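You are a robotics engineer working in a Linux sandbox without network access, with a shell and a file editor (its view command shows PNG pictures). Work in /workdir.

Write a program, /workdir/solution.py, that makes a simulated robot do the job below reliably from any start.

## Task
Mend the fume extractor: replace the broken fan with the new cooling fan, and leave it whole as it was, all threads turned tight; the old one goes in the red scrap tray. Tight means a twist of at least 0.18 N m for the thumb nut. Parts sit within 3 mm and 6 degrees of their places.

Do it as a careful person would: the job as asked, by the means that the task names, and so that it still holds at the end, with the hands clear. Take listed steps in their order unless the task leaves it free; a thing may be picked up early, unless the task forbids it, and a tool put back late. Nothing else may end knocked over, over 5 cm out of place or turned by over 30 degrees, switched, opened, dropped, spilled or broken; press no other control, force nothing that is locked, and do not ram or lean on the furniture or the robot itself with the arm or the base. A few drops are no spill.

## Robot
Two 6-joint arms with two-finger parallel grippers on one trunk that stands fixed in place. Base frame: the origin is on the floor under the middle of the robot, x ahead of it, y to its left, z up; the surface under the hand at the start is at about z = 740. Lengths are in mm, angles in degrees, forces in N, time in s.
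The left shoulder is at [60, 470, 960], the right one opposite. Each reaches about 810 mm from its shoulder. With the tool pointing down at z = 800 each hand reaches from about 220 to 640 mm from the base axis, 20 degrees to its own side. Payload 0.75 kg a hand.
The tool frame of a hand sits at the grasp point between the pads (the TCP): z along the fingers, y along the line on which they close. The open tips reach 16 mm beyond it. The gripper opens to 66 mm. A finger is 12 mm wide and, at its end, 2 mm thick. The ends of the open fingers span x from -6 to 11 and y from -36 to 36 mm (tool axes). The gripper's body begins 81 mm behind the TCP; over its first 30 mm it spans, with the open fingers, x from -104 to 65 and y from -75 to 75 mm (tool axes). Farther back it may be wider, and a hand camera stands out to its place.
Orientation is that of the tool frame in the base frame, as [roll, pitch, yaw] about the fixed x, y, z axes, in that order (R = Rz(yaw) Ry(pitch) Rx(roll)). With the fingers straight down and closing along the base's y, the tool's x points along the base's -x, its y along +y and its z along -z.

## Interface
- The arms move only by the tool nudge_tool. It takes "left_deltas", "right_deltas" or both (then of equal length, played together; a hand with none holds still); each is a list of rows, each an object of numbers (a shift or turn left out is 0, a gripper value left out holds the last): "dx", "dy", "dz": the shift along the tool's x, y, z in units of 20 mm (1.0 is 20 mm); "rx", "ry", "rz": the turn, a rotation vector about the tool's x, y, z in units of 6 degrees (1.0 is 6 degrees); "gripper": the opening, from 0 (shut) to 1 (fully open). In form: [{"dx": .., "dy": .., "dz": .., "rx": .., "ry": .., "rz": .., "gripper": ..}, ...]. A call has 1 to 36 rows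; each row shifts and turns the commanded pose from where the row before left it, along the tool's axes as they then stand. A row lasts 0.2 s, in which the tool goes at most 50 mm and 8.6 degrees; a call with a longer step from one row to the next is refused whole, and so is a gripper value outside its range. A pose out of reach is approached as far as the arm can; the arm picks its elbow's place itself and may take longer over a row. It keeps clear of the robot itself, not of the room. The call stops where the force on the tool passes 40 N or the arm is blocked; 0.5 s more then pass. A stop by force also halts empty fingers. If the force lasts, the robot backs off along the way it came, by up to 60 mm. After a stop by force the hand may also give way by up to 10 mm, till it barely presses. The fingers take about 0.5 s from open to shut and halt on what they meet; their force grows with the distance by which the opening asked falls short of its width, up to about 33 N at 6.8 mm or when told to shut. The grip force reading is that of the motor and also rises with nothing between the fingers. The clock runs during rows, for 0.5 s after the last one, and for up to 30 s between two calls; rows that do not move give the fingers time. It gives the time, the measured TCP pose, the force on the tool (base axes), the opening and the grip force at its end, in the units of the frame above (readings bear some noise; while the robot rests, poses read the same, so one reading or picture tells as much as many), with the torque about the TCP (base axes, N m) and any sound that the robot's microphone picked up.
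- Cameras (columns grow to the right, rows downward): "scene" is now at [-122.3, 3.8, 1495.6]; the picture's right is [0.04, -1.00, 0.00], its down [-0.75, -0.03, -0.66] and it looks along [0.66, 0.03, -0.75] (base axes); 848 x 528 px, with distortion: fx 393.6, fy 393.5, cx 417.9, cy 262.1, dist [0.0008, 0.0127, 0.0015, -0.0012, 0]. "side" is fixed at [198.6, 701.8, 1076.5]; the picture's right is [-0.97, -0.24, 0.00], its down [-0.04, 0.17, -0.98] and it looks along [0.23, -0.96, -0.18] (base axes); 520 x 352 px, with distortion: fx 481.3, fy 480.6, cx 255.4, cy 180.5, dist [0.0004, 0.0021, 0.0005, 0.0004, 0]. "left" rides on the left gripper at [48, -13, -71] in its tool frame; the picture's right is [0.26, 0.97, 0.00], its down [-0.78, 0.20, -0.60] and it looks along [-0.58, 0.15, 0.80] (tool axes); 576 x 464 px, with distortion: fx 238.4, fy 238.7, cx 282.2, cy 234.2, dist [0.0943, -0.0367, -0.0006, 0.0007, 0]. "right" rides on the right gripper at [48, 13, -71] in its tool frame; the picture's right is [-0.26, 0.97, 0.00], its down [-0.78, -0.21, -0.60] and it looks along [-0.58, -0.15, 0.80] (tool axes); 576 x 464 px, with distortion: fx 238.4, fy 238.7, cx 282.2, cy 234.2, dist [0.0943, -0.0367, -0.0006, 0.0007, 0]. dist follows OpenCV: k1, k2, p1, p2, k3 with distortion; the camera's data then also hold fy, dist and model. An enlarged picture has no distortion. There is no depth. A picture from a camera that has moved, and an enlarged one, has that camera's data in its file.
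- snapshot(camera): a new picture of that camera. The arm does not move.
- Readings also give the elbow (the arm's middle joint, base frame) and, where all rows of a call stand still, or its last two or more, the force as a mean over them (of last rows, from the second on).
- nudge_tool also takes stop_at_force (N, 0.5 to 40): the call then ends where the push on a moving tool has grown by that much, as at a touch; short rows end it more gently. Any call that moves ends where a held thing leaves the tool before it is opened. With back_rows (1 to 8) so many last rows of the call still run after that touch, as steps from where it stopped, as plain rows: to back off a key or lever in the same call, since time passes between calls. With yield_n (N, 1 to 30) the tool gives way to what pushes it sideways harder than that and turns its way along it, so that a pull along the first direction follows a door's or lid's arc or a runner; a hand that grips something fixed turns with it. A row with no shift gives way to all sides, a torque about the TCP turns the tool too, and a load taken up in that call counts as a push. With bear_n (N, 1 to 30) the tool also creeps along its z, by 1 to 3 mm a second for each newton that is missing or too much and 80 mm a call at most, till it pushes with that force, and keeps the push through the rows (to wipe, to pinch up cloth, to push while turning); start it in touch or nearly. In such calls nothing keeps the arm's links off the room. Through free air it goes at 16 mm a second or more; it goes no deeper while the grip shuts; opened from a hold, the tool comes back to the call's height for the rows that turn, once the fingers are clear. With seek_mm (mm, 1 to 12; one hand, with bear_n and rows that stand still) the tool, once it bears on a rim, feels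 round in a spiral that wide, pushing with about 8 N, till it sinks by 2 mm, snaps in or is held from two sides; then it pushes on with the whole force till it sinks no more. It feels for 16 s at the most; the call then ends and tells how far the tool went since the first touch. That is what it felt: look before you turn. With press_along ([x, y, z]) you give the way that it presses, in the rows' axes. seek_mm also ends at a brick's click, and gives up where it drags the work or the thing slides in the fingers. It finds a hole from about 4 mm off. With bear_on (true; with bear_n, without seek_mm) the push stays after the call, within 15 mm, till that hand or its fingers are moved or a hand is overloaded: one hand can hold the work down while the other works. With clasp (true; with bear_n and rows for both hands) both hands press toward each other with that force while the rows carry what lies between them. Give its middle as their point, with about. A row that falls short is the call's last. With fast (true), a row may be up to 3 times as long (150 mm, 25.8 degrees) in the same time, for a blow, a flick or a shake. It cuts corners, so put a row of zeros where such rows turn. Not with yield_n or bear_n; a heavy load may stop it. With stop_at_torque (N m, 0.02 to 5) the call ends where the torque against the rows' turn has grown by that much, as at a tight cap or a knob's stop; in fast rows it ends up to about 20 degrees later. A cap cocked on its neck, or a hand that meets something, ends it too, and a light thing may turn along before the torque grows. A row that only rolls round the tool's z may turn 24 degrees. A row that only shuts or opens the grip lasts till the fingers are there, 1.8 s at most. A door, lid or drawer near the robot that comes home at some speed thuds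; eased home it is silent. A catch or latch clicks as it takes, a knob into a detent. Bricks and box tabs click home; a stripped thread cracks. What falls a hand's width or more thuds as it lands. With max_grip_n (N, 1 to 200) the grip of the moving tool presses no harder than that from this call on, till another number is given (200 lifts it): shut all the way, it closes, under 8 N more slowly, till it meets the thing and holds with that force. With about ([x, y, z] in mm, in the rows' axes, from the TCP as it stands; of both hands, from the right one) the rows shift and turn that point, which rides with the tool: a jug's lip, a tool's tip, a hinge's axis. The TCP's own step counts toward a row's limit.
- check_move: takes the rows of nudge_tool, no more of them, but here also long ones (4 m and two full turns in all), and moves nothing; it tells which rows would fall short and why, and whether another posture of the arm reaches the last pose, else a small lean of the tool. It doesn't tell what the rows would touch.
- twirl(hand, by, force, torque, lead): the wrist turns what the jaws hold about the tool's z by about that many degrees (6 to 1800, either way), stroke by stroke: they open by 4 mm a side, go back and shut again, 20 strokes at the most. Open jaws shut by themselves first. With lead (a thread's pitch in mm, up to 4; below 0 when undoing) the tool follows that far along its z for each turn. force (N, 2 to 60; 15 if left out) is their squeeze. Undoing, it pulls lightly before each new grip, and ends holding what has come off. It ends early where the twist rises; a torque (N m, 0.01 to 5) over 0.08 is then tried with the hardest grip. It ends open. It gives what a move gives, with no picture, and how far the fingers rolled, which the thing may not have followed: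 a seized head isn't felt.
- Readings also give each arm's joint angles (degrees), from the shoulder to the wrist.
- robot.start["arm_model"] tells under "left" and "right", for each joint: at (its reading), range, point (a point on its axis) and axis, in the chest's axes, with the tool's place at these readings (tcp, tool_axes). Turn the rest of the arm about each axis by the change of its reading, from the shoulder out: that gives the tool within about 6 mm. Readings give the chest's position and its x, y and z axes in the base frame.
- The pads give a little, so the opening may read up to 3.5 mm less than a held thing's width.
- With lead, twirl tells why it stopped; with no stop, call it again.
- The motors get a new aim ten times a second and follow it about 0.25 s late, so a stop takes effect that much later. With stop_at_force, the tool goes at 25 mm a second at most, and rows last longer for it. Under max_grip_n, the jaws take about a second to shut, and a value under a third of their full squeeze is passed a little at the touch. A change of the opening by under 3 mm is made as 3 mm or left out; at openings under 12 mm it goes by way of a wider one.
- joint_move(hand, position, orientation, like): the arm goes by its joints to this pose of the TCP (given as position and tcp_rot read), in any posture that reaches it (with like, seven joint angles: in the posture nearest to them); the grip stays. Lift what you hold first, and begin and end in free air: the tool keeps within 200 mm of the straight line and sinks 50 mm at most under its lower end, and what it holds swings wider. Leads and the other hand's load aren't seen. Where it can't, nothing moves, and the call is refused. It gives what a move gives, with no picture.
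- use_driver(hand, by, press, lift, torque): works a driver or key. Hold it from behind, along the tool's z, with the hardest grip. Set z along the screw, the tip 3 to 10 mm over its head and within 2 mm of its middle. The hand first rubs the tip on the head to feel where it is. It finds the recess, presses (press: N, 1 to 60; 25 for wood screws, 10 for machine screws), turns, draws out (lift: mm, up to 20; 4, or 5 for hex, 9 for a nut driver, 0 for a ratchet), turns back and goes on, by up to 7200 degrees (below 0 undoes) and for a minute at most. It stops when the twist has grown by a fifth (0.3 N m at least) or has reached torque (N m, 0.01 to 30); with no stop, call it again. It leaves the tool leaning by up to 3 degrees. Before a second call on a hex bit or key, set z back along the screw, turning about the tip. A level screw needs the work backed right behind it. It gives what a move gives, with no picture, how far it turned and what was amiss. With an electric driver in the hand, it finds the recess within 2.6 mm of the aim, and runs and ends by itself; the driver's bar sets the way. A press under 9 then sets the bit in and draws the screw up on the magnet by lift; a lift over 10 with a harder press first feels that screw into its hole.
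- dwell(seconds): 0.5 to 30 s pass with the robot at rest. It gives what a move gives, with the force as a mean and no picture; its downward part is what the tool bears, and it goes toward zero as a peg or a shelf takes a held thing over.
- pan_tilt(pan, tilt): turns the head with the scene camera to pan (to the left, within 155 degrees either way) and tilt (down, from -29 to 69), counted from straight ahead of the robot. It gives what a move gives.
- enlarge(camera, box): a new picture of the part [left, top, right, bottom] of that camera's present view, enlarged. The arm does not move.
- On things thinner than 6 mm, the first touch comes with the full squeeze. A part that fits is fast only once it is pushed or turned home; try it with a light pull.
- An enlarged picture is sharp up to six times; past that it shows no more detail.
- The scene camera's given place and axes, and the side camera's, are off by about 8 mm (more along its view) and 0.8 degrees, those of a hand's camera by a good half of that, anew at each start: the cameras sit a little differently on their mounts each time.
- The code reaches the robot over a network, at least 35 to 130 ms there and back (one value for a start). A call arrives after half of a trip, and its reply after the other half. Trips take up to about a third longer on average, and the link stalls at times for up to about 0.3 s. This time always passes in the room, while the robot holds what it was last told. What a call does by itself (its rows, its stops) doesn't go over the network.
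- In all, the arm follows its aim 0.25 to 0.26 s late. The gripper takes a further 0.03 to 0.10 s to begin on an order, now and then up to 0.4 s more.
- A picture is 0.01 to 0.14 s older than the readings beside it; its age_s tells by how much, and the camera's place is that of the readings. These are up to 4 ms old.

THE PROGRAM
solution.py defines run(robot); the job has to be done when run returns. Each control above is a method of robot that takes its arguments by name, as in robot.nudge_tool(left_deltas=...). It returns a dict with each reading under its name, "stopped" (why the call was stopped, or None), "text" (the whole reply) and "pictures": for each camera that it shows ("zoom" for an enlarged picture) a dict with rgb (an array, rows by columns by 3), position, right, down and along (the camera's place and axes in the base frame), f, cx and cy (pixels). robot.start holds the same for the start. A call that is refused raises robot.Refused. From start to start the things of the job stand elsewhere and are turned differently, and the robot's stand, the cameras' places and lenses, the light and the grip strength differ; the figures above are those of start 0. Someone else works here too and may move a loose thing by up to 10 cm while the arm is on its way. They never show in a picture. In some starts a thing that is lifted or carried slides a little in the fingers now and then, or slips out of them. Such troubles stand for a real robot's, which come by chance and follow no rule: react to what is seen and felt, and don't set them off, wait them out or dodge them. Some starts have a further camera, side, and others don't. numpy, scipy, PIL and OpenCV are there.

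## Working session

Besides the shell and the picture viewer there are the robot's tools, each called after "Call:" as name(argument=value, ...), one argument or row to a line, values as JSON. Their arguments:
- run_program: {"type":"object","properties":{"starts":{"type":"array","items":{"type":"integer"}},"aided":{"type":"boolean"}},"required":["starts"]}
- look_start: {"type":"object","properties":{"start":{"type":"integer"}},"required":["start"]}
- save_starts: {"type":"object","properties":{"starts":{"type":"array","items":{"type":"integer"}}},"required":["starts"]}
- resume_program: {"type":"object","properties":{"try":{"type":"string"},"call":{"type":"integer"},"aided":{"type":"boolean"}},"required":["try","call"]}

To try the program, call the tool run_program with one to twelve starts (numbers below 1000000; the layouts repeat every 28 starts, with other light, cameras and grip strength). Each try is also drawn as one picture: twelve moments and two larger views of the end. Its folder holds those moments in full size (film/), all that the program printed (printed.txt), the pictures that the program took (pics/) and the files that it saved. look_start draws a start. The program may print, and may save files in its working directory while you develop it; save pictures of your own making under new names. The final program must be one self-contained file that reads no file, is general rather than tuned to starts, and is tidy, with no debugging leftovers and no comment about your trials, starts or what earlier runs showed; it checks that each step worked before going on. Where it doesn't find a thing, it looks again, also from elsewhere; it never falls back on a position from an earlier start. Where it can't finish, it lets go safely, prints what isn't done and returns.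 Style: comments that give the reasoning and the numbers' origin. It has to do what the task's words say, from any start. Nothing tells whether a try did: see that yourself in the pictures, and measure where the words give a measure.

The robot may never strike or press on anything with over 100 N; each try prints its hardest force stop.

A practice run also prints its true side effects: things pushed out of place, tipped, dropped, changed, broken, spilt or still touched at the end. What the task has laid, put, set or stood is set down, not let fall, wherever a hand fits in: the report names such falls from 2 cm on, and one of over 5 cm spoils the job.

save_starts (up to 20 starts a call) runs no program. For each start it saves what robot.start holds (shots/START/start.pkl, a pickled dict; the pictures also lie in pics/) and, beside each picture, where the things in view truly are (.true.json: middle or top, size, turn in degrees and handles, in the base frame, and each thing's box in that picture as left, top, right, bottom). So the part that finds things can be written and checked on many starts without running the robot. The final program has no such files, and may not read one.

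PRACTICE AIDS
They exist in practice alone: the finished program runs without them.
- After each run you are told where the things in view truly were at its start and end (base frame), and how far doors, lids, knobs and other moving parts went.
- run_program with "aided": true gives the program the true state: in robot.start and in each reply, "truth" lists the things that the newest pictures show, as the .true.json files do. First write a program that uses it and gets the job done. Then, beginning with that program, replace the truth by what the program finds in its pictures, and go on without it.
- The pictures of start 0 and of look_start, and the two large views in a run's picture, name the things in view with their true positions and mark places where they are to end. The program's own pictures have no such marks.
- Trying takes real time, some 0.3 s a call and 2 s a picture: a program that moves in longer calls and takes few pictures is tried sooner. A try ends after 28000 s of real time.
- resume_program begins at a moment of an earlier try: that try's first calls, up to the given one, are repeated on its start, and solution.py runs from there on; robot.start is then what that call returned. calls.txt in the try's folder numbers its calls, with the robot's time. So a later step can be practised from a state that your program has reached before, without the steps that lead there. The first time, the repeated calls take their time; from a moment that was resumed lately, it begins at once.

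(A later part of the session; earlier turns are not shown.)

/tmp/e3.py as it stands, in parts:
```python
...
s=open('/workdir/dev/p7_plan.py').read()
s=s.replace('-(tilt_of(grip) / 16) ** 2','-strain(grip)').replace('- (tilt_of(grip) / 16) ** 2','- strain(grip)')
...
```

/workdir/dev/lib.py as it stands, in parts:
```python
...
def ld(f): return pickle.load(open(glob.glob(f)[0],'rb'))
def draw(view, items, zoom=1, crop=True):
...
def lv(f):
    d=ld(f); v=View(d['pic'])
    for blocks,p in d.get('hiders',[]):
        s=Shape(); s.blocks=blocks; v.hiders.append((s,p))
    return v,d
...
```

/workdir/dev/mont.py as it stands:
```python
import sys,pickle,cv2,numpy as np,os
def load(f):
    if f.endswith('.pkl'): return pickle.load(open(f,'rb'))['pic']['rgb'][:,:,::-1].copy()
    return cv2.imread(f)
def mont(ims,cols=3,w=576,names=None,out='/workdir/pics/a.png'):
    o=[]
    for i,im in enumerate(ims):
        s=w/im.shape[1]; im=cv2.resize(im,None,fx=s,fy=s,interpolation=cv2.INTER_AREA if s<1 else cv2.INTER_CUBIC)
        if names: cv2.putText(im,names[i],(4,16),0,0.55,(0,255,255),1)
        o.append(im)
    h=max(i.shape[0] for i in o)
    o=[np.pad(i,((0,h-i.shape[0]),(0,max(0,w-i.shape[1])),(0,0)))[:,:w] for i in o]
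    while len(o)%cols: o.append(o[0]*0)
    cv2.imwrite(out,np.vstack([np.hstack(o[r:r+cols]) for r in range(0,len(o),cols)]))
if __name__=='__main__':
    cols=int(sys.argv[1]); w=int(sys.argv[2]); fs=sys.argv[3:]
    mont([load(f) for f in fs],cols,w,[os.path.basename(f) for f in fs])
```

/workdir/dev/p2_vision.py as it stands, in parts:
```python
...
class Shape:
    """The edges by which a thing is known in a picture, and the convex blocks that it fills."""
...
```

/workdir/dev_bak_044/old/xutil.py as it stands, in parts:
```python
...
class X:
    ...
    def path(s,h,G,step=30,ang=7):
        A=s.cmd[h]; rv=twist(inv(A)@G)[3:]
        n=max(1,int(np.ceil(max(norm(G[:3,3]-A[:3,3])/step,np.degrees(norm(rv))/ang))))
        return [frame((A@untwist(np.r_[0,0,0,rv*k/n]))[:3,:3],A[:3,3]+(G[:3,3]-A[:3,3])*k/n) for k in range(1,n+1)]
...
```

Call:
run_program(
  starts=[0,1,2,3,4,5,6,7,8,9,10,11],
  aided=true,
)

```text
start 0: the program crashed; ended at 476 s after 209 calls; force stops 0; side effects: fx filter is still touched; picture: runs/047_start0/film.png
truly, at the start (base frame, mm): fume extractor base middle [479.0, 77.0, 797.0], turned -127.0 degrees; cooling fan middle [346.0, -87.0, 758.0], turned 75.0 degrees; fan shroud middle [479.0, 77.0, 800.0], turned -127.0 degrees; carbon filter middle [479.0, 77.0, 818.0], turned -127.0 degrees; intake grille middle [479.0, 77.0, 830.0], turned -127.0 degrees; thumb nut middle [519.0, 129.0, 842.0], turned -127.0 degrees; thumb nut middle [440.0, 26.0, 842.0], turned -127.0 degrees; red scrap tray top [501.0, -282.0, 752.0], turned -91.0 degrees; red scrap tray middle [501.0, -282.0, 763.0], turned -91.0 degrees; grey parts board middle [445.0, -37.0, 744.0], turned -91.0 degrees; fume extractor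 leaflet middle [715.0, -40.0, 873.0], turned -90.0 degrees
truly, at the end (base frame, mm): fume extractor base middle [333.0, 69.0, 797.0], turned -103.0 degrees; cooling fan middle [340.0, 94.0, 798.0], turned -103.0 degrees; cooling fan middle [346.0, -87.0, 758.0], turned 75.0 degrees; fan shroud middle [334.0, 69.0, 800.0], turned -103.0 degrees; carbon filter middle [306.0, 418.0, 970.0], turned -9.0 degrees; intake grille middle [483.0, 209.0, 753.0], turned 0.0 degrees; thumb nut middle [362.0, 256.0, 755.0], turned 128.0 degrees; thumb nut middle [484.0, 130.0, 755.0], turned 118.0 degrees; broken fan middle [328.0, 44.0, 798.0], turned -103.0 degrees; red scrap tray top [501.0, -282.0, 752.0], turned -91.0 degrees; red scrap tray middle [501.0, -282.0, 763.0], turned -91.0 degrees; orange cloth middle [654.0, 427.0, 766.0], its own corners [[540.0, 469.0, 741.0], [680.0, 443.0, 741.0], [796.0, 349.0, 741.0], [598.0, 468.0, 800.0]], 19% lying open
0')
extractor[330  59 748  76] scrap[ 492 -286  748   89] new[340 -91 748  75] thumb[476 125 748 -32] thumb[358 253 748 -31] grille[479 205 748 179] filter[307 420 963 170] shroud[345  75 719  83]
Traceback (most recent call last):
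  File "solution.py", line 2248, in run_steps
    try: job.attempt(logged); del job.recover
         ~~~~~~~~~~~^^^^^^^^
  File "solution.py", line 2106, in attempt
    self.recover()
    ~~~~~~~~~~~~^^
  File "solution.py", line 2245, in lrec
    try: return rec(job)
                ~~~^^^^^
  File "solution.py", line 2088, in recover
    self.empty_hands()
    ~~~~~~~~~~~~~~~~^^
  File "solution.py", line 2078, in empty_hands
    self.put_aside(hand, looking=False)
    ~~~~~~~~~~~~~~^^^^^^^^^^^^^^^^^^^^^
  File "solution.py", line 1660, in put_aside
    choice = self.plan.choose(thing, [inv(thing.local)], self.plan.free_spots(thing, thing.pose()[:3, 3]), hands=[hand])
  File "solution.py", line 2183, in g
    r=f(self,*a,**k)
  File "solution.py", line 1390, in choose
    total, poses = -strain(stops[0].poses[0] @ grip), []
                           ~~~~~~~~~~~~~~^^^
IndexError: index 0 is out of bounds for axis 0 with size 0

During handling of the above exception, another exception occurred:

Traceback (most recent call last):
  File "solution.py", line 2258, in run
    print(SAB); run_steps(robot)
                ~~~~~~~~~^^^^^^^
  File "solution.py", line 2250, in run_steps
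    print('FAILED',k,name,CALLS[0],repr(e)); log(traceback.format_exc()); print(state(job)); job.give_up(); return job
                                                                                             ~~~~~~~~~~~^^
  File "solution.py", line 2115, in give_up
    step()
    ~~~~^^
  File "solution.py", line 2078, in empty_hands
    self.put_aside(hand, looking=False)
    ~~~~~~~~~~~~~~^^^^^^^^^^^^^^^^^^^^^
  File "solution.py", line 1660, in put_aside
    choice = self.plan.choose(thing, [inv(thing.local)], self.plan.free_spots(thing, thing.pose()[:3, 3]), hands=[hand])
  File "solution.py", line 2183, in g
    r=f(self,*a,**k)
  File "solution.py", line 1390, in choose
    total, poses = -strain(stops[0].poses[0] @ grip), []
                           ~~~~~~~~~~~~~~^^^
IndexError: index 0 is out of bounds for axis 0 with size 0

start 1: the program ran to its end; ended at 882 s after 562 calls; force stops 0; side effects: none; picture: runs/047_start1/film.png
truly, at the start (base frame, mm): fume extractor base middle [461.0, -62.0, 797.0], turned -101.0 degrees; cooling fan middle [300.0, -72.0, 758.0], turned 40.0 degrees; fan shroud middle [461.0, -62.0, 800.0], turned -101.0 degrees; carbon filter middle [461.0, -62.0, 818.0], turned -101.0 degrees; intake grille middle [461.0, -62.0, 830.0], turned -101.0 degrees; thumb nut middle [473.0, 1.0, 842.0], turned -101.0 degrees; thumb nut middle [449.0, -126.0, 842.0], turned -101.0 degrees; red scrap tray top [503.0, -264.0, 752.0], turned -89.0 degrees; grey parts board middle [437.0, -21.0, 744.0], turned -89.0 degrees; red scrap tray middle [503.0, -264.0, 763.0], turned -89.0 degrees; fume extractor leaflet middle [713.0, -31.0, 873.0], turned -89.0 degrees
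truly, at the end (base frame, mm): fume extractor base middle [461.0, -62.0, 797.0], turned -100.0 degrees; cooling fan middle [457.0, -87.0, 798.0], turned 80.0 degrees; fan shroud middle [461.0, -62.0, 800.0], turned -100.0 degrees; carbon filter middle [461.0, -62.0, 818.0], turned -100.0 degrees; intake grille middle [460.0, -63.0, 830.0], turned -100.0 degrees; thumb nut middle [472.0, 2.0, 842.0], turned -69.0 degrees; thumb nut middle [450.0, -126.0, 842.0], turned 0.0 degrees; broken fan middle [507.0, -265.0, 762.0], turned -150.0 degrees; red scrap tray top [503.0, -264.0, 752.0], turned -89.0 degrees; red scrap tray middle [503.0, -264.0, 763.0], turned -89.0 degrees; orange cloth middle [654.0, 427.0, 766.0], its own corners [[540.0, 469.0, 741.0], [680.0, 443.0, 741.0], [796.0, 349.0, 741.0], [598.0, 468.0, 800.0]], 19% lying open
{9: 5}
[sab thumb nut 257] (260) Try 1 failed, since sabotage.
The thumb nut has slipped out of the hand.
all done 562

start 2: the program ran to its end; ended at 1067 s after 643 calls; force stops 0; side effects: none; picture: runs/047_start2/film.png
truly, at the start (base frame, mm): fume extractor base middle [468.0, 71.0, 797.0], turned -50.0 degrees; cooling fan middle [301.0, -93.0, 758.0], turned 117.0 degrees; fan shroud middle [468.0, 71.0, 800.0], turned -50.0 degrees; carbon filter middle [468.0, 71.0, 818.0], turned -50.0 degrees; intake grille middle [468.0, 71.0, 830.0], turned -50.0 degrees; thumb nut middle [427.0, 122.0, 842.0], turned -50.0 degrees; thumb nut middle [510.0, 21.0, 842.0], turned -50.0 degrees; red scrap tray top [414.0, -332.0, 752.0], turned 90.0 degrees; grey parts board middle [446.0, -57.0, 744.0], turned -90.0 degrees; red scrap tray middle [414.0, -332.0, 763.0], turned 90.0 degrees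; fume extractor leaflet middle [715.0, -90.0, 873.0], turned -90.0 degrees
truly, at the end (base frame, mm): fume extractor base middle [465.0, 74.0, 797.0], turned -51.0 degrees; cooling fan middle [482.0, 54.0, 798.0], turned 39.0 degrees; fan shroud middle [466.0, 75.0, 800.0], turned -51.0 degrees; carbon filter middle [466.0, 75.0, 818.0], turned -51.0 degrees; intake grille middle [465.0, 75.0, 830.0], turned -51.0 degrees; thumb nut middle [424.0, 125.0, 842.0], turned -85.0 degrees; thumb nut middle [507.0, 24.0, 842.0], turned 107.0 degrees; broken fan middle [416.0, -330.0, 762.0], turned -134.0 degrees; red scrap tray top [414.0, -331.0, 752.0], turned 90.0 degrees; red scrap tray middle [414.0, -331.0, 763.0], turned 90.0 degrees; orange cloth middle [654.0, 377.0, 766.0], its own corners [[540.0, 419.0, 741.0], [680.0, 393.0, 741.0], [796.0, 299.0, 741.0], [598.0, 418.0, 800.0]], 19% lying open; grey parts board middle [446.0, -57.0, 744.0], turned -90.0 degrees
{3: 9, 4: 42}
[sab thumb nut 127] (130) Try 1 failed, since sabotage.
The thumb nut has slipped out of the hand.
[sab cover 259] (261) Try 1 failed, since sabotage.
all done 643

start 3: the program crashed; ended at 798 s after 400 calls; force stops 0; side effects: fx shroud is still touched; picture: runs/047_start3/film.png
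truly, at the start (base frame, mm): fume extractor base middle [461.0, 110.0, 797.0], turned -74.0 degrees; cooling fan middle [512.0, -101.0, 758.0], turned -176.0 degrees; fan shroud middle [461.0, 110.0, 800.0], turned -74.0 degrees; carbon filter middle [461.0, 110.0, 818.0], turned -74.0 degrees; intake grille middle [461.0, 110.0, 830.0], turned -74.0 degrees; thumb nut middle [443.0, 173.0, 842.0], turned -74.0 degrees; thumb nut middle [480.0, 48.0, 842.0], turned -74.0 degrees; red scrap tray top [324.0, -257.0, 752.0], turned 77.0 degrees; red scrap tray middle [324.0, -257.0, 763.0], turned 77.0 degrees; grey parts board middle [429.0, -4.0, 744.0], turned -92.0 degrees; fume extractor leaflet middle [710.0, -31.0, 873.0], turned -92.0 degrees
truly, at the end (base frame, mm): fume extractor base middle [345.0, 11.0, 797.0], turned -69.0 degrees; cooling fan middle [336.0, 35.0, 798.0], turned -70.0 degrees; cooling fan middle [354.0, -12.0, 798.0], turned -69.0 degrees; fan shroud middle [290.0, 419.0, 959.0], turned -10.0 degrees; carbon filter middle [412.0, 266.0, 754.0], turned -1.0 degrees; intake grille middle [450.0, 107.0, 753.0], turned -61.0 degrees; thumb nut middle [310.0, 192.0, 755.0], turned -7.0 degrees; thumb nut middle [423.0, -153.0, 755.0], turned -9.0 degrees; broken fan middle [325.0, -256.0, 762.0], turned -58.0 degrees; red scrap tray top [324.0, -257.0, 752.0], turned 77.0 degrees; red scrap tray middle [324.0, -257.0, 763.0], turned 77.0 degrees; orange cloth middle [654.0, 427.0, 766.0], its own corners [[540.0, 469.0, 741.0], [680.0, 443.0, 741.0], [796.0, 349.0, 741.0], [598.0, 468.0, 800.0]], 19% lying open
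7] new[372 -11 788 111] broken[ 344 -255  753   32] sound[354  36 788 111] thumb[ 442 -151  748 -160] thumb[327 194 748 -28] grille[467 110 733 119] filter[428 269 748  -1] shroud[309 420 951 170]
Traceback (most recent call last):
  File "solution.py", line 2248, in run_steps
    try: job.attempt(logged); del job.recover
         ~~~~~~~~~~~^^^^^^^^
  File "solution.py", line 2106, in attempt
    self.recover()
    ~~~~~~~~~~~~^^
  File "solution.py", line 2245, in lrec
    try: return rec(job)
                ~~~^^^^^
  File "solution.py", line 2088, in recover
    self.empty_hands()
    ~~~~~~~~~~~~~~~~^^
  File "solution.py", line 2078, in empty_hands
    self.put_aside(hand, looking=False)
    ~~~~~~~~~~~~~~^^^^^^^^^^^^^^^^^^^^^
  File "solution.py", line 1660, in put_aside
    choice = self.plan.choose(thing, [inv(thing.local)], self.plan.free_spots(thing, thing.pose()[:3, 3]), hands=[hand])
  File "solution.py", line 2183, in g
    r=f(self,*a,**k)
  File "solution.py", line 1390, in choose
    total, poses = -strain(stops[0].poses[0] @ grip), []
                           ~~~~~~~~~~~~~~^^^
IndexError: index 0 is out of bounds for axis 0 with size 0

During handling of the above exception, another exception occurred:

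Traceback (most recent call last):
  File "solution.py", line 2258, in run
    print(SAB); run_steps(robot)
                ~~~~~~~~~^^^^^^^
  File "solution.py", line 2250, in run_steps
    print('FAILED',k,name,CALLS[0],repr(e)); log(traceback.format_exc()); print(state(job)); job.give_up(); return job
                                                                                             ~~~~~~~~~~~^^
  File "solution.py", line 2115, in give_up
    step()
    ~~~~^^
  File "solution.py", line 2078, in empty_hands
    self.put_aside(hand, looking=False)
    ~~~~~~~~~~~~~~^^^^^^^^^^^^^^^^^^^^^
  File "solution.py", line 1660, in put_aside
    choice = self.plan.choose(thing, [inv(thing.local)], self.plan.free_spots(thing, thing.pose()[:3, 3]), hands=[hand])
  File "solution.py", line 2183, in g
    r=f(self,*a,**k)
  File "solution.py", line 1390, in choose
    total, poses = -strain(stops[0].poses[0] @ grip), []
                           ~~~~~~~~~~~~~~^^^
IndexError: index 0 is out of bounds for axis 0 with size 0

start 4: the program crashed; ended at 569 s after 246 calls; force stops 0; side effects: fx shroud is still touched; picture: runs/047_start4/film.png
truly, at the start (base frame, mm): fume extractor base middle [387.0, -53.0, 797.0], turned -92.0 degrees; cooling fan middle [288.0, -14.0, 758.0], turned 161.0 degrees; fan shroud middle [387.0, -53.0, 800.0], turned -92.0 degrees; carbon filter middle [387.0, -53.0, 818.0], turned -92.0 degrees; intake grille middle [387.0, -53.0, 830.0], turned -92.0 degrees; thumb nut middle [389.0, 12.0, 842.0], turned -92.0 degrees; thumb nut middle [385.0, -118.0, 842.0], turned -92.0 degrees; red scrap tray top [352.0, -285.0, 752.0], turned -13.0 degrees; red scrap tray middle [352.0, -285.0, 763.0], turned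 -13.0 degrees; grey parts board middle [391.0, -81.0, 744.0], turned -88.0 degrees; fume extractor leaflet middle [665.0, -40.0, 873.0], turned -90.0 degrees
truly, at the end (base frame, mm): fume extractor base middle [396.0, -24.0, 797.0], turned -89.0 degrees; cooling fan middle [396.0, 2.0, 798.0], turned -89.0 degrees; cooling fan middle [288.0, -14.0, 758.0], turned 161.0 degrees; fan shroud middle [311.0, 429.0, 972.0], turned -9.0 degrees; carbon filter middle [305.0, 185.0, 754.0], turned 94.0 degrees; intake grille middle [465.0, 173.0, 753.0], turned -58.0 degrees; thumb nut middle [384.0, 149.0, 755.0], turned 86.0 degrees; thumb nut middle [456.0, -211.0, 755.0], turned 10.0 degrees; broken fan middle [397.0, -49.0, 798.0], turned -89.0 degrees; red scrap tray top [352.0, -285.0, 752.0], turned -13.0 degrees; red scrap tray middle [352.0, -285.0, 763.0], turned -13.0 degrees; orange cloth middle [604.0, 427.0, 766.0], its own corners [[490.0, 469.0, 741.0], [630.0, 443.0, 741.0], [746.0, 349.0, 741.0], [548.0, 468.0, 800.0]], 19% lying open; grey parts board middle [391.0, -81.0, 744.0], turned -88.0 degrees
actor[ 695 -212  748    6] scrap[ 337 -295  748  165] new[279 -23 748  70] thumb[ 442 -222  748   34] thumb[379 139 748   1] grille[459 161 733 121] filter[298 175 748 -87] shroud[304 422 960 170]
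Traceback (most recent call last):
  File "solution.py", line 2248, in run_steps
    try: job.attempt(logged); del job.recover
         ~~~~~~~~~~~^^^^^^^^
  File "solution.py", line 2106, in attempt
    self.recover()
    ~~~~~~~~~~~~^^
  File "solution.py", line 2245, in lrec
    try: return rec(job)
                ~~~^^^^^
  File "solution.py", line 2088, in recover
    self.empty_hands()
    ~~~~~~~~~~~~~~~~^^
  File "solution.py", line 2078, in empty_hands
    self.put_aside(hand, looking=False)
    ~~~~~~~~~~~~~~^^^^^^^^^^^^^^^^^^^^^
  File "solution.py", line 1660, in put_aside
    choice = self.plan.choose(thing, [inv(thing.local)], self.plan.free_spots(thing, thing.pose()[:3, 3]), hands=[hand])
  File "solution.py", line 2183, in g
    r=f(self,*a,**k)
  File "solution.py", line 1390, in choose
    total, poses = -strain(stops[0].poses[0] @ grip), []
                           ~~~~~~~~~~~~~~^^^
IndexError: index 0 is out of bounds for axis 0 with size 0

During handling of the above exception, another exception occurred:

Traceback (most recent call last):
  File "solution.py", line 2258, in run
    print(SAB); run_steps(robot)
                ~~~~~~~~~^^^^^^^
  File "solution.py", line 2250, in run_steps
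    print('FAILED',k,name,CALLS[0],repr(e)); log(traceback.format_exc()); print(state(job)); job.give_up(); return job
                                                                                             ~~~~~~~~~~~^^
  File "solution.py", line 2115, in give_up
    step()
    ~~~~^^
  File "solution.py", line 2078, in empty_hands
    self.put_aside(hand, looking=False)
    ~~~~~~~~~~~~~~^^^^^^^^^^^^^^^^^^^^^
  File "solution.py", line 1660, in put_aside
    choice = self.plan.choose(thing, [inv(thing.local)], self.plan.free_spots(thing, thing.pose()[:3, 3]), hands=[hand])
  File "solution.py", line 2183, in g
    r=f(self,*a,**k)
  File "solution.py", line 1390, in choose
    total, poses = -strain(stops[0].poses[0] @ grip), []
                           ~~~~~~~~~~~~~~^^^
IndexError: index 0 is out of bounds for axis 0 with size 0

start 5: the program ran to its end; ended at 1636 s after 655 calls; force stops 0; side effects: none; picture: runs/047_start5/film.png
truly, at the start (base frame, mm): fume extractor base middle [474.0, -84.0, 797.0], turned -117.0 degrees; cooling fan middle [368.0, -236.0, 758.0], turned -82.0 degrees; fan shroud middle [474.0, -84.0, 800.0], turned -117.0 degrees; carbon filter middle [474.0, -84.0, 818.0], turned -117.0 degrees; intake grille middle [474.0, -84.0, 830.0], turned -117.0 degrees; thumb nut middle [504.0, -27.0, 842.0], turned -117.0 degrees; thumb nut middle [444.0, -142.0, 842.0], turned -117.0 degrees; red scrap tray top [503.0, -292.0, 752.0], turned -90.0 degrees; grey parts board middle [444.0, -46.0, 744.0], turned -90.0 degrees; red scrap tray middle [503.0, -292.0, 763.0], turned -90.0 degrees; fume extractor leaflet middle [715.0, -40.0, 873.0], turned -90.0 degrees
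truly, at the end (base frame, mm): fume extractor base middle [340.0, -24.0, 797.0], turned -97.0 degrees; cooling fan middle [344.0, 1.0, 798.0], turned -97.0 degrees; cooling fan middle [336.0, -52.0, 804.0], turned -8.0 degrees; fan shroud middle [442.0, 145.0, 760.0], turned 150.0 degrees; carbon filter middle [442.0, 145.0, 778.0], turned 150.0 degrees; intake grille middle [442.0, 145.0, 790.0], turned 150.0 degrees; thumb nut middle [351.0, 95.0, 755.0], turned -165.0 degrees; thumb nut middle [462.0, -97.0, 755.0], turned -64.0 degrees; broken fan middle [502.0, -290.0, 762.0], turned -150.0 degrees; red scrap tray top [503.0, -292.0, 752.0], turned -90.0 degrees; red scrap tray middle [503.0, -292.0, 763.0], turned -90.0 degrees; orange cloth middle [654.0, 427.0, 766.0], its own corners [[540.0, 469.0, 741.0], [680.0, 443.0, 741.0], [796.0, 349.0, 741.0], [598.0, 468.0, 800.0]], 19% lying open
{3: 14, 6: 29, 7: 30, 9: 15, 10: 37}
[sab thumb nut 120] ! 122 ['heard: thud']
(123) Try 1 failed, since sabotage.
The thumb nut has slipped out of the hand.
[sab broken fan 164] ! 166 ['heard: thud']
(167) Try 1 failed, since sabotage.
The broken fan has slipped out of the hand.
[sab new fan 224] (227) Try 1 failed, since sabotage.
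The new fan has slipped out of the hand.
(262) Try 2 failed, since the right hand can't reach [ 280. -344.  930.].
(341) Try 3 failed, since the fallen new fan was not found.
(418) Try 4 failed, since the fallen new fan was not found.
(496) Try 5 failed, since the fallen new fan was not found.
(575) Try 6 failed, since the fallen new fan was not found.
(654) Try 7 failed, since the fallen new fan was not found.
FAILED 7 fit the new fan 654 Trouble('7 tries failed')
extractor[334 -18 748  82] scrap[ 496 -284  748   90] cover[435 151 748 -30] new[329 -48 725  82] broken[ 497 -283  753   30] sound[338   7 788  82] thumb[456 -90 748   0] thumb[344 101 748 -70]

start 6: the program ran to its end; ended at 792 s after 394 calls; force stops 0; side effects: none; picture: runs/047_start6/film.png
truly, at the start (base frame, mm): fume extractor base middle [400.0, -75.0, 797.0], turned -74.0 degrees; cooling fan middle [331.0, -223.0, 758.0], turned -81.0 degrees; fan shroud middle [400.0, -75.0, 800.0], turned -74.0 degrees; carbon filter middle [400.0, -75.0, 818.0], turned -74.0 degrees; intake grille middle [400.0, -75.0, 830.0], turned -74.0 degrees; thumb nut middle [383.0, -12.0, 842.0], turned -74.0 degrees; thumb nut middle [418.0, -137.0, 842.0], turned -74.0 degrees; red scrap tray top [509.0, -297.0, 752.0], turned -90.0 degrees; red scrap tray middle [509.0, -297.0, 763.0], turned -90.0 degrees; grey parts board middle [449.0, -52.0, 744.0], turned -90.0 degrees
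truly, at the end (base frame, mm): fume extractor base middle [360.0, -5.0, 797.0], turned -71.0 degrees; cooling fan middle [352.0, 19.0, 798.0], turned -71.0 degrees; cooling fan middle [369.0, -29.0, 798.0], turned 19.0 degrees; fan shroud middle [361.0, -6.0, 800.0], turned -71.0 degrees; carbon filter middle [446.0, 157.0, 754.0], turned -60.0 degrees; intake grille middle [446.0, 157.0, 766.0], turned -60.0 degrees; thumb nut middle [323.0, 182.0, 755.0], turned 39.0 degrees; thumb nut middle [444.0, -220.0, 755.0], turned -126.0 degrees; broken fan middle [510.0, -298.0, 762.0], turned 106.0 degrees; red scrap tray top [509.0, -299.0, 752.0], turned -89.0 degrees; red scrap tray middle [509.0, -299.0, 763.0], turned -89.0 degrees; orange cloth middle [654.0, 427.0, 766.0], its own corners [[540.0, 469.0, 741.0], [680.0, 443.0, 741.0], [796.0, 349.0, 741.0], [598.0, 468.0, 800.0]], 19% lying open
{2: 16, 3: 30, 6: 23, 7: 42, 8: 59}
[sab thumb nut 64] ! 66 ['heard: thud']
(67) Try 1 failed, since sabotage.
The thumb nut has slipped out of the hand.
[sab thumb nut 120] (123) Try 1 failed, since sabotage.
The thumb nut has slipped out of the hand.
[sab broken fan 161] ! 163 ['heard: thud']
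(164) Try 1 failed, since sabotage.
The broken fan has slipped out of the hand.
[sab new fan 221] (223) Try 1 failed, since sabotage.
[sab cover 306] (309) Try 1 failed, since sabotage.
(328) Try 2 failed, since the cover is not where it was.
(341) Try 3 failed, since the extractor was not found.
(354) Try 4 failed, since the extractor was not found.
(367) Try 5 failed, since the extractor was not found.
(380) Try 6 failed, since the extractor was not found.
(393) Try 7 failed, since the extractor was not found.
FAILED 8 put the cover back 393 Trouble('7 tries failed')
extractor[368   9 748 109] scrap[ 516 -283  748   91] cover[446 171 748 120] new[376 -15 788 109] broken[ 517 -282  753  -74] sound[360  33 788 109] thumb[ 452 -204  748   21] thumb[330 198 748  -4]

start 7: the program ran to its end; ended at 1743 s after 540 calls; force stops 0; side effects: none; picture: runs/047_start7/film.png
truly, at the start (base frame, mm): fume extractor base middle [460.0, 27.0, 797.0], turned -72.0 degrees; cooling fan middle [352.0, -190.0, 758.0], turned 49.0 degrees; fan shroud middle [460.0, 27.0, 800.0], turned -72.0 degrees; carbon filter middle [460.0, 27.0, 818.0], turned -72.0 degrees; intake grille middle [460.0, 27.0, 830.0], turned -72.0 degrees; thumb nut middle [440.0, 89.0, 842.0], turned -72.0 degrees; thumb nut middle [480.0, -35.0, 842.0], turned -72.0 degrees; red scrap tray top [506.0, -279.0, 752.0], turned -87.0 degrees; grey parts board middle [433.0, -37.0, 744.0], turned -87.0 degrees; red scrap tray middle [506.0, -279.0, 763.0], turned -87.0 degrees; fume extractor leaflet middle [715.0, -40.0, 873.0], turned -90.0 degrees
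truly, at the end (base frame, mm): fume extractor base middle [344.0, -26.0, 797.0], turned -71.0 degrees; cooling fan middle [335.0, -2.0, 798.0], turned -71.0 degrees; cooling fan middle [352.0, -190.0, 758.0], turned 49.0 degrees; fan shroud middle [412.0, 2.0, 773.0], turned -71.0 degrees; carbon filter middle [457.0, -23.0, 766.0], turned -66.0 degrees; intake grille middle [466.0, 23.0, 753.0], turned -64.0 degrees; thumb nut middle [360.0, 151.0, 755.0], turned 145.0 degrees; thumb nut middle [511.0, -159.0, 755.0], turned 175.0 degrees; broken fan middle [352.0, -50.0, 798.0], turned -71.0 degrees; red scrap tray top [506.0, -279.0, 752.0], turned -87.0 degrees; red scrap tray middle [506.0, -279.0, 763.0], turned -87.0 degrees; orange cloth middle [654.0, 427.0, 766.0], its own corners [[540.0, 469.0, 741.0], [680.0, 443.0, 741.0], [796.0, 349.0, 741.0], [598.0, 468.0, 800.0]], 19% lying open
{2: 10, 3: 34, 4: 22, 6: 30, 7: 6, 9: 39, 10: 22}
[sab thumb nut 73] (76) Try 1 failed, since sabotage.
The thumb nut has slipped out of the hand.
[sab thumb nut 141] (144) Try 1 failed, since sabotage.
The thumb nut has slipped out of the hand.
[sab cover 161] ! 163 ['heard: thud']
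(164) Try 1 failed, since sabotage.
The cover has slipped out of the hand.
(220) Try 2 failed, since the fallen grille was not found.
(276) Try 3 failed, since the fallen grille was not found.
(351) Try 4 failed, since the fallen grille was not found.
(426) Try 5 failed, since the fallen grille was not found.
(482) Try 6 failed, since the fallen grille was not found.
(539) Try 7 failed, since the fallen grille was not found.
FAILED 4 lift off the cover 539 Trouble('7 tries failed')
extractor[348 -32 748 103] scrap[ 507 -286  748   93] new[ 355 -200  748   49] thumb[ 513 -167  748 -174] thumb[362 142 748 176] grille[401  18 733 102] filter[401  18 730 102] shroud[401  18 719 102]

start 8: the program ran to its end; ended at 760 s after 338 calls; force stops 0; side effects: none; picture: runs/047_start8/film.png
truly, at the start (base frame, mm): fume extractor base middle [460.0, 19.0, 797.0], turned -89.0 degrees; cooling fan middle [326.0, -62.0, 758.0], turned -162.0 degrees; fan shroud middle [459.0, 19.0, 800.0], turned -89.0 degrees; carbon filter middle [459.0, 19.0, 818.0], turned -89.0 degrees; intake grille middle [459.0, 19.0, 830.0], turned -89.0 degrees; thumb nut middle [458.0, 84.0, 842.0], turned -89.0 degrees; thumb nut middle [461.0, -46.0, 842.0], turned -89.0 degrees; red scrap tray top [455.0, -335.0, 752.0], turned -90.0 degrees; red scrap tray middle [455.0, -335.0, 763.0], turned -90.0 degrees; grey parts board middle [395.0, -90.0, 744.0], turned -90.0 degrees; fume extractor leaflet middle [663.0, -68.0, 873.0], turned -92.0 degrees; orange cloth middle [604.0, 377.0, 766.0], its own corners [[490.0, 419.0, 741.0], [630.0, 393.0, 741.0], [746.0, 299.0, 741.0], [548.0, 418.0, 800.0]], 19% lying open
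truly, at the end (base frame, mm): fume extractor base middle [424.0, -14.0, 797.0], turned -76.0 degrees; cooling fan middle [418.0, 12.0, 798.0], turned -76.0 degrees; cooling fan middle [430.0, -38.0, 798.0], turned 104.0 degrees; fan shroud middle [370.0, -125.0, 778.0], turned -10.0 degrees; carbon filter middle [334.0, -151.0, 780.0], turned -7.0 degrees; intake grille middle [304.0, -183.0, 768.0], turned -16.0 degrees; thumb nut middle [371.0, 160.0, 755.0], turned 137.0 degrees; thumb nut middle [375.0, -186.0, 755.0], turned 108.0 degrees; broken fan middle [455.0, -336.0, 762.0], turned 15.0 degrees; red scrap tray top [455.0, -335.0, 752.0], turned -90.0 degrees; red scrap tray middle [455.0, -335.0, 763.0], turned -90.0 degrees; orange cloth middle [604.0, 377.0, 766.0], its own corners [[490.0, 419.0, 741.0], [630.0, 393.0, 741.0], [746.0, 299.0, 741.0], [548.0, 418.0, 800.0]], 19% lying open; grey parts board middle [395.0, -90.0, 744.0], turned -90.0 degrees
{7: 47, 8: 26, 10: 32}
[sab new fan 179] (183) Try 1 failed, since sabotage.
The new fan has slipped out of the hand.
[sab cover 293] (296) Try 1 failed, since sabotage.
The cover has slipped out of the hand.
(305) Try 2 failed, since no hand can bring the grille to its place.
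(313) Try 3 failed, since no hand can bring the grille to its place.
(319) Try 4 failed, since no hand can bring the grille to its place.
(325) Try 5 failed, since no hand can bring the grille to its place.
(331) Try 6 failed, since no hand can bring the grille to its place.
(337) Try 7 failed, since no hand can bring the grille to its place.
FAILED 8 put the cover back 337 Trouble('7 tries failed')
extractor[428 -13 748 104] scrap[ 461 -335  748   91] new[434 -38 788 104] broken[ 462 -334  755 -164] sound[422  12 788 104] thumb[370 160 748  59] thumb[370 160 748   0] grille[ 311 -181  762  163] filter[389 -80 730 151] shroud[389 -80 719 151]

start 9: the program crashed; ended at 416 s after 192 calls; force stops 0; side effects: fx filter is still touched; picture: runs/047_start9/film.png
truly, at the start (base frame, mm): fume extractor base middle [343.0, -79.0, 797.0], turned -111.0 degrees; cooling fan middle [291.0, -242.0, 758.0], turned -174.0 degrees; fan shroud middle [343.0, -79.0, 800.0], turned -111.0 degrees; carbon filter middle [343.0, -79.0, 818.0], turned -111.0 degrees; intake grille middle [343.0, -79.0, 830.0], turned -111.0 degrees; thumb nut middle [366.0, -18.0, 842.0], turned -111.0 degrees; thumb nut middle [319.0, -140.0, 842.0], turned -111.0 degrees; red scrap tray top [455.0, -285.0, 752.0], turned -90.0 degrees; grey parts board middle [395.0, -40.0, 744.0], turned -90.0 degrees; red scrap tray middle [455.0, -285.0, 763.0], turned -90.0 degrees; fume extractor leaflet middle [665.0, -40.0, 873.0], turned -90.0 degrees
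truly, at the end (base frame, mm): fume extractor base middle [323.0, -26.0, 797.0], turned -109.0 degrees; cooling fan middle [331.0, -2.0, 798.0], turned -109.0 degrees; cooling fan middle [291.0, -242.0, 758.0], turned -174.0 degrees; fan shroud middle [313.0, 145.0, 780.0], turned -96.0 degrees; carbon filter middle [292.0, 418.0, 966.0], turned -10.0 degrees; intake grille middle [458.0, 228.0, 753.0], turned 0.0 degrees; thumb nut middle [416.0, 130.0, 755.0], turned 74.0 degrees; thumb nut middle [416.0, -119.0, 755.0], turned 29.0 degrees; broken fan middle [314.0, -50.0, 798.0], turned -109.0 degrees; red scrap tray top [455.0, -285.0, 752.0], turned -90.0 degrees; red scrap tray middle [455.0, -285.0, 763.0], turned -90.0 degrees; orange cloth middle [604.0, 427.0, 766.0], its own corners [[490.0, 469.0, 741.0], [630.0, 443.0, 741.0], [746.0, 349.0, 741.0], [548.0, 468.0, 800.0]], 19% lying open
actor[337 -24 748  70] scrap[ 468 -283  748   89] new[ 303 -239  748    5] thumb[ 430 -117  748   -9] thumb[431 132 748 -30] grille[474 230 748  -1] filter[310 419 961 170] shroud[333 191 719  90]
Traceback (most recent call last):
  File "solution.py", line 2248, in run_steps
    try: job.attempt(logged); del job.recover
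         ~~~~~~~~~~~^^^^^^^^
  File "solution.py", line 2106, in attempt
    self.recover()
    ~~~~~~~~~~~~^^
  File "solution.py", line 2245, in lrec
    try: return rec(job)
                ~~~^^^^^
  File "solution.py", line 2088, in recover
    self.empty_hands()
    ~~~~~~~~~~~~~~~~^^
  File "solution.py", line 2078, in empty_hands
    self.put_aside(hand, looking=False)
    ~~~~~~~~~~~~~~^^^^^^^^^^^^^^^^^^^^^
  File "solution.py", line 1660, in put_aside
    choice = self.plan.choose(thing, [inv(thing.local)], self.plan.free_spots(thing, thing.pose()[:3, 3]), hands=[hand])
  File "solution.py", line 2183, in g
    r=f(self,*a,**k)
  File "solution.py", line 1390, in choose
    total, poses = -strain(stops[0].poses[0] @ grip), []
                           ~~~~~~~~~~~~~~^^^
IndexError: index 0 is out of bounds for axis 0 with size 0

During handling of the above exception, another exception occurred:

Traceback (most recent call last):
  File "solution.py", line 2258, in run
    print(SAB); run_steps(robot)
                ~~~~~~~~~^^^^^^^
  File "solution.py", line 2250, in run_steps
    print('FAILED',k,name,CALLS[0],repr(e)); log(traceback.format_exc()); print(state(job)); job.give_up(); return job
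                                                                                             ~~~~~~~~~~~^^
  File "solution.py", line 2115, in give_up
    step()
    ~~~~^^
  File "solution.py", line 2078, in empty_hands
    self.put_aside(hand, looking=False)
    ~~~~~~~~~~~~~~^^^^^^^^^^^^^^^^^^^^^
  File "solution.py", line 1660, in put_aside
    choice = self.plan.choose(thing, [inv(thing.local)], self.plan.free_spots(thing, thing.pose()[:3, 3]), hands=[hand])
  File "solution.py", line 2183, in g
    r=f(self,*a,**k)
  File "solution.py", line 1390, in choose
    total, poses = -strain(stops[0].poses[0] @ grip), []
                           ~~~~~~~~~~~~~~^^^
IndexError: index 0 is out of bounds for axis 0 with size 0

start 10: the program ran to its end; ended at 895 s after 460 calls; force stops 0; side effects: none; picture: runs/047_start10/film.png
truly, at the start (base frame, mm): fume extractor base middle [481.0, -49.0, 797.0], turned -53.0 degrees; cooling fan middle [327.0, -224.0, 758.0], turned -72.0 degrees; fan shroud middle [481.0, -49.0, 800.0], turned -53.0 degrees; carbon filter middle [481.0, -49.0, 818.0], turned -53.0 degrees; intake grille middle [481.0, -49.0, 830.0], turned -53.0 degrees; thumb nut middle [442.0, 2.0, 842.0], turned -53.0 degrees; thumb nut middle [521.0, -101.0, 842.0], turned -53.0 degrees; red scrap tray top [328.0, -354.0, 752.0], turned -34.0 degrees; grey parts board middle [448.0, -91.0, 744.0], turned -90.0 degrees; red scrap tray middle [328.0, -354.0, 763.0], turned -34.0 degrees; fume extractor leaflet middle [715.0, -40.0, 873.0], turned -90.0 degrees
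truly, at the end (base frame, mm): fume extractor base middle [377.0, -7.0, 797.0], turned -60.0 degrees; cooling fan middle [390.0, -28.0, 798.0], turned -150.0 degrees; fan shroud middle [377.0, -6.0, 800.0], turned -60.0 degrees; carbon filter middle [377.0, -6.0, 818.0], turned -60.0 degrees; intake grille middle [457.0, 160.0, 753.0], turned 0.0 degrees; thumb nut middle [573.0, 170.0, 755.0], turned -158.0 degrees; thumb nut middle [463.0, -182.0, 755.0], turned 51.0 degrees; broken fan middle [328.0, -354.0, 762.0], turned 131.0 degrees; red scrap tray top [328.0, -354.0, 752.0], turned -34.0 degrees; red scrap tray middle [328.0, -354.0, 763.0], turned -34.0 degrees; orange cloth middle [654.0, 427.0, 766.0], its own corners [[540.0, 469.0, 741.0], [680.0, 443.0, 741.0], [796.0, 349.0, 741.0], [598.0, 468.0, 800.0]], 19% lying open; grey parts board middle [448.0, -91.0, 744.0], turned -90.0 degrees
{2: 5, 3: 16, 6: 7, 8: 45}
[sab thumb nut 74] (76) Try 1 failed, since sabotage.
The thumb nut has slipped out of the hand.
(91) Try 2 failed, since the right hand was stopped: stopped in row 14 (right hand): the held thing left the tool; the commanded pose is now the measured one.
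[sab thumb nut 170] ! 172 ['heard: thud']
(173) Try 1 failed, since sabotage.
The thumb nut has slipped out of the hand.
[sab broken fan 256] (258) Try 1 failed, since sabotage.
The broken fan has slipped out of the hand.
[sab cover 373] (375) Try 1 failed, since sabotage.
(394) Try 2 failed, since the cover is not where it was.
(407) Try 3 failed, since the extractor was not found.
(420) Try 4 failed, since the extractor was not found.
(433) Try 5 failed, since the extractor was not found.
(446) Try 6 failed, since the extractor was not found.
(459) Try 7 failed, since the extractor was not found.
FAILED 8 put the cover back 459 Trouble('7 tries failed')
extractor[382  11 748 120] scrap[ 335 -335  748  146] cover[448 177 748 180] new[395 -11 788 -60] broken[ 336 -335  752 -139] sound[369  33 788 120] thumb[ 468 -160  748   30] thumb[578 193 748 174]

start 11: the program ran to its end; ended at 662 s after 308 calls; force stops 0; side effects: none; picture: runs/047_start11/film.png
truly, at the start (base frame, mm): fume extractor base middle [478.0, -74.0, 797.0], turned -121.0 degrees; cooling fan middle [335.0, 58.0, 758.0], turned -157.0 degrees; fan shroud middle [478.0, -74.0, 800.0], turned -121.0 degrees; carbon filter middle [478.0, -74.0, 818.0], turned -121.0 degrees; intake grille middle [478.0, -74.0, 830.0], turned -121.0 degrees; thumb nut middle [512.0, -18.0, 842.0], turned -121.0 degrees; thumb nut middle [444.0, -129.0, 842.0], turned -121.0 degrees; red scrap tray top [330.0, -256.0, 752.0], turned -106.0 degrees; red scrap tray middle [330.0, -256.0, 763.0], turned -106.0 degrees; grey parts board middle [427.0, -38.0, 744.0], turned -89.0 degrees; fume extractor leaflet middle [715.0, 34.0, 873.0], turned -89.0 degrees
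truly, at the end (base frame, mm): fume extractor base middle [331.0, -84.0, 797.0], turned -92.0 degrees; cooling fan middle [331.0, -58.0, 798.0], turned -92.0 degrees; cooling fan middle [330.0, -110.0, 798.0], turned -92.0 degrees; fan shroud middle [417.0, -85.0, 771.0], turned -97.0 degrees; carbon filter middle [449.0, -91.0, 766.0], turned -97.0 degrees; intake grille middle [513.0, -96.0, 753.0], turned -97.0 degrees; thumb nut middle [460.0, -105.0, 757.0], turned 89.0 degrees; thumb nut middle [462.0, -232.0, 755.0], turned -98.0 degrees; broken fan middle [332.0, -254.0, 762.0], turned -150.0 degrees; red scrap tray top [331.0, -256.0, 752.0], turned -106.0 degrees; red scrap tray middle [331.0, -256.0, 763.0], turned -106.0 degrees; orange cloth middle [654.0, 427.0, 766.0], its own corners [[540.0, 469.0, 741.0], [680.0, 443.0, 741.0], [796.0, 349.0, 741.0], [598.0, 468.0, 800.0]], 19% lying open
{2: 18, 8: 24, 10: 10}
[sab thumb nut 63] (66) Try 1 failed, since sabotage.
The thumb nut has slipped out of the hand.
[sab cover 226] (229) Try 1 failed, since sabotage.
The cover has slipped out of the hand.
(263) Try 2 failed, since the filter is not where it was.
(271) Try 3 failed, since no hand can bring the filter to its place.
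(279) Try 4 failed, since no hand can bring the filter to its place.
(287) Try 5 failed, since no hand can bring the filter to its place.
(301) Try 6 failed, since the fingers did not get down beside the filter.
(307) Try 7 failed, since no hand can bring the filter to its place.
FAILED 8 put the cover back 307 Trouble('7 tries failed')
extractor[341 -83 748  88] scrap[ 338 -254  748   74] new[ 340 -108  788   88] broken[ 340 -253  755   29] sound[342 -57 788  88] thumb[ 472 -232  748 -165] thumb[676  57 746  23] grille[524 -96 748 -98] filter[462 -91 759 -98] shroud[340 -82 719  87]
```

```bash
cd /workdir/runs; python3 - <<'E'
import sys; sys.path.insert(0,'/workdir/dev')
from lib import *
ims=[];names=[]
for n in (0,3,4,5,7,8,9,11):
    fs=sorted(glob.glob('047_start%d/r0*.pkl'%n))
    for f in fs:
        d=ld(f)
        if d['name']=='grille' or n==5 and d['name']=='new fan':
            v,d=lv(f); s=Shape(); s.__dict__.update(d['full']); ims.append(draw(v,[(s,d['pose'])],2,False)); names.append(f); break
mont(ims,4,480,names)
E
```

```text
(no output)
```

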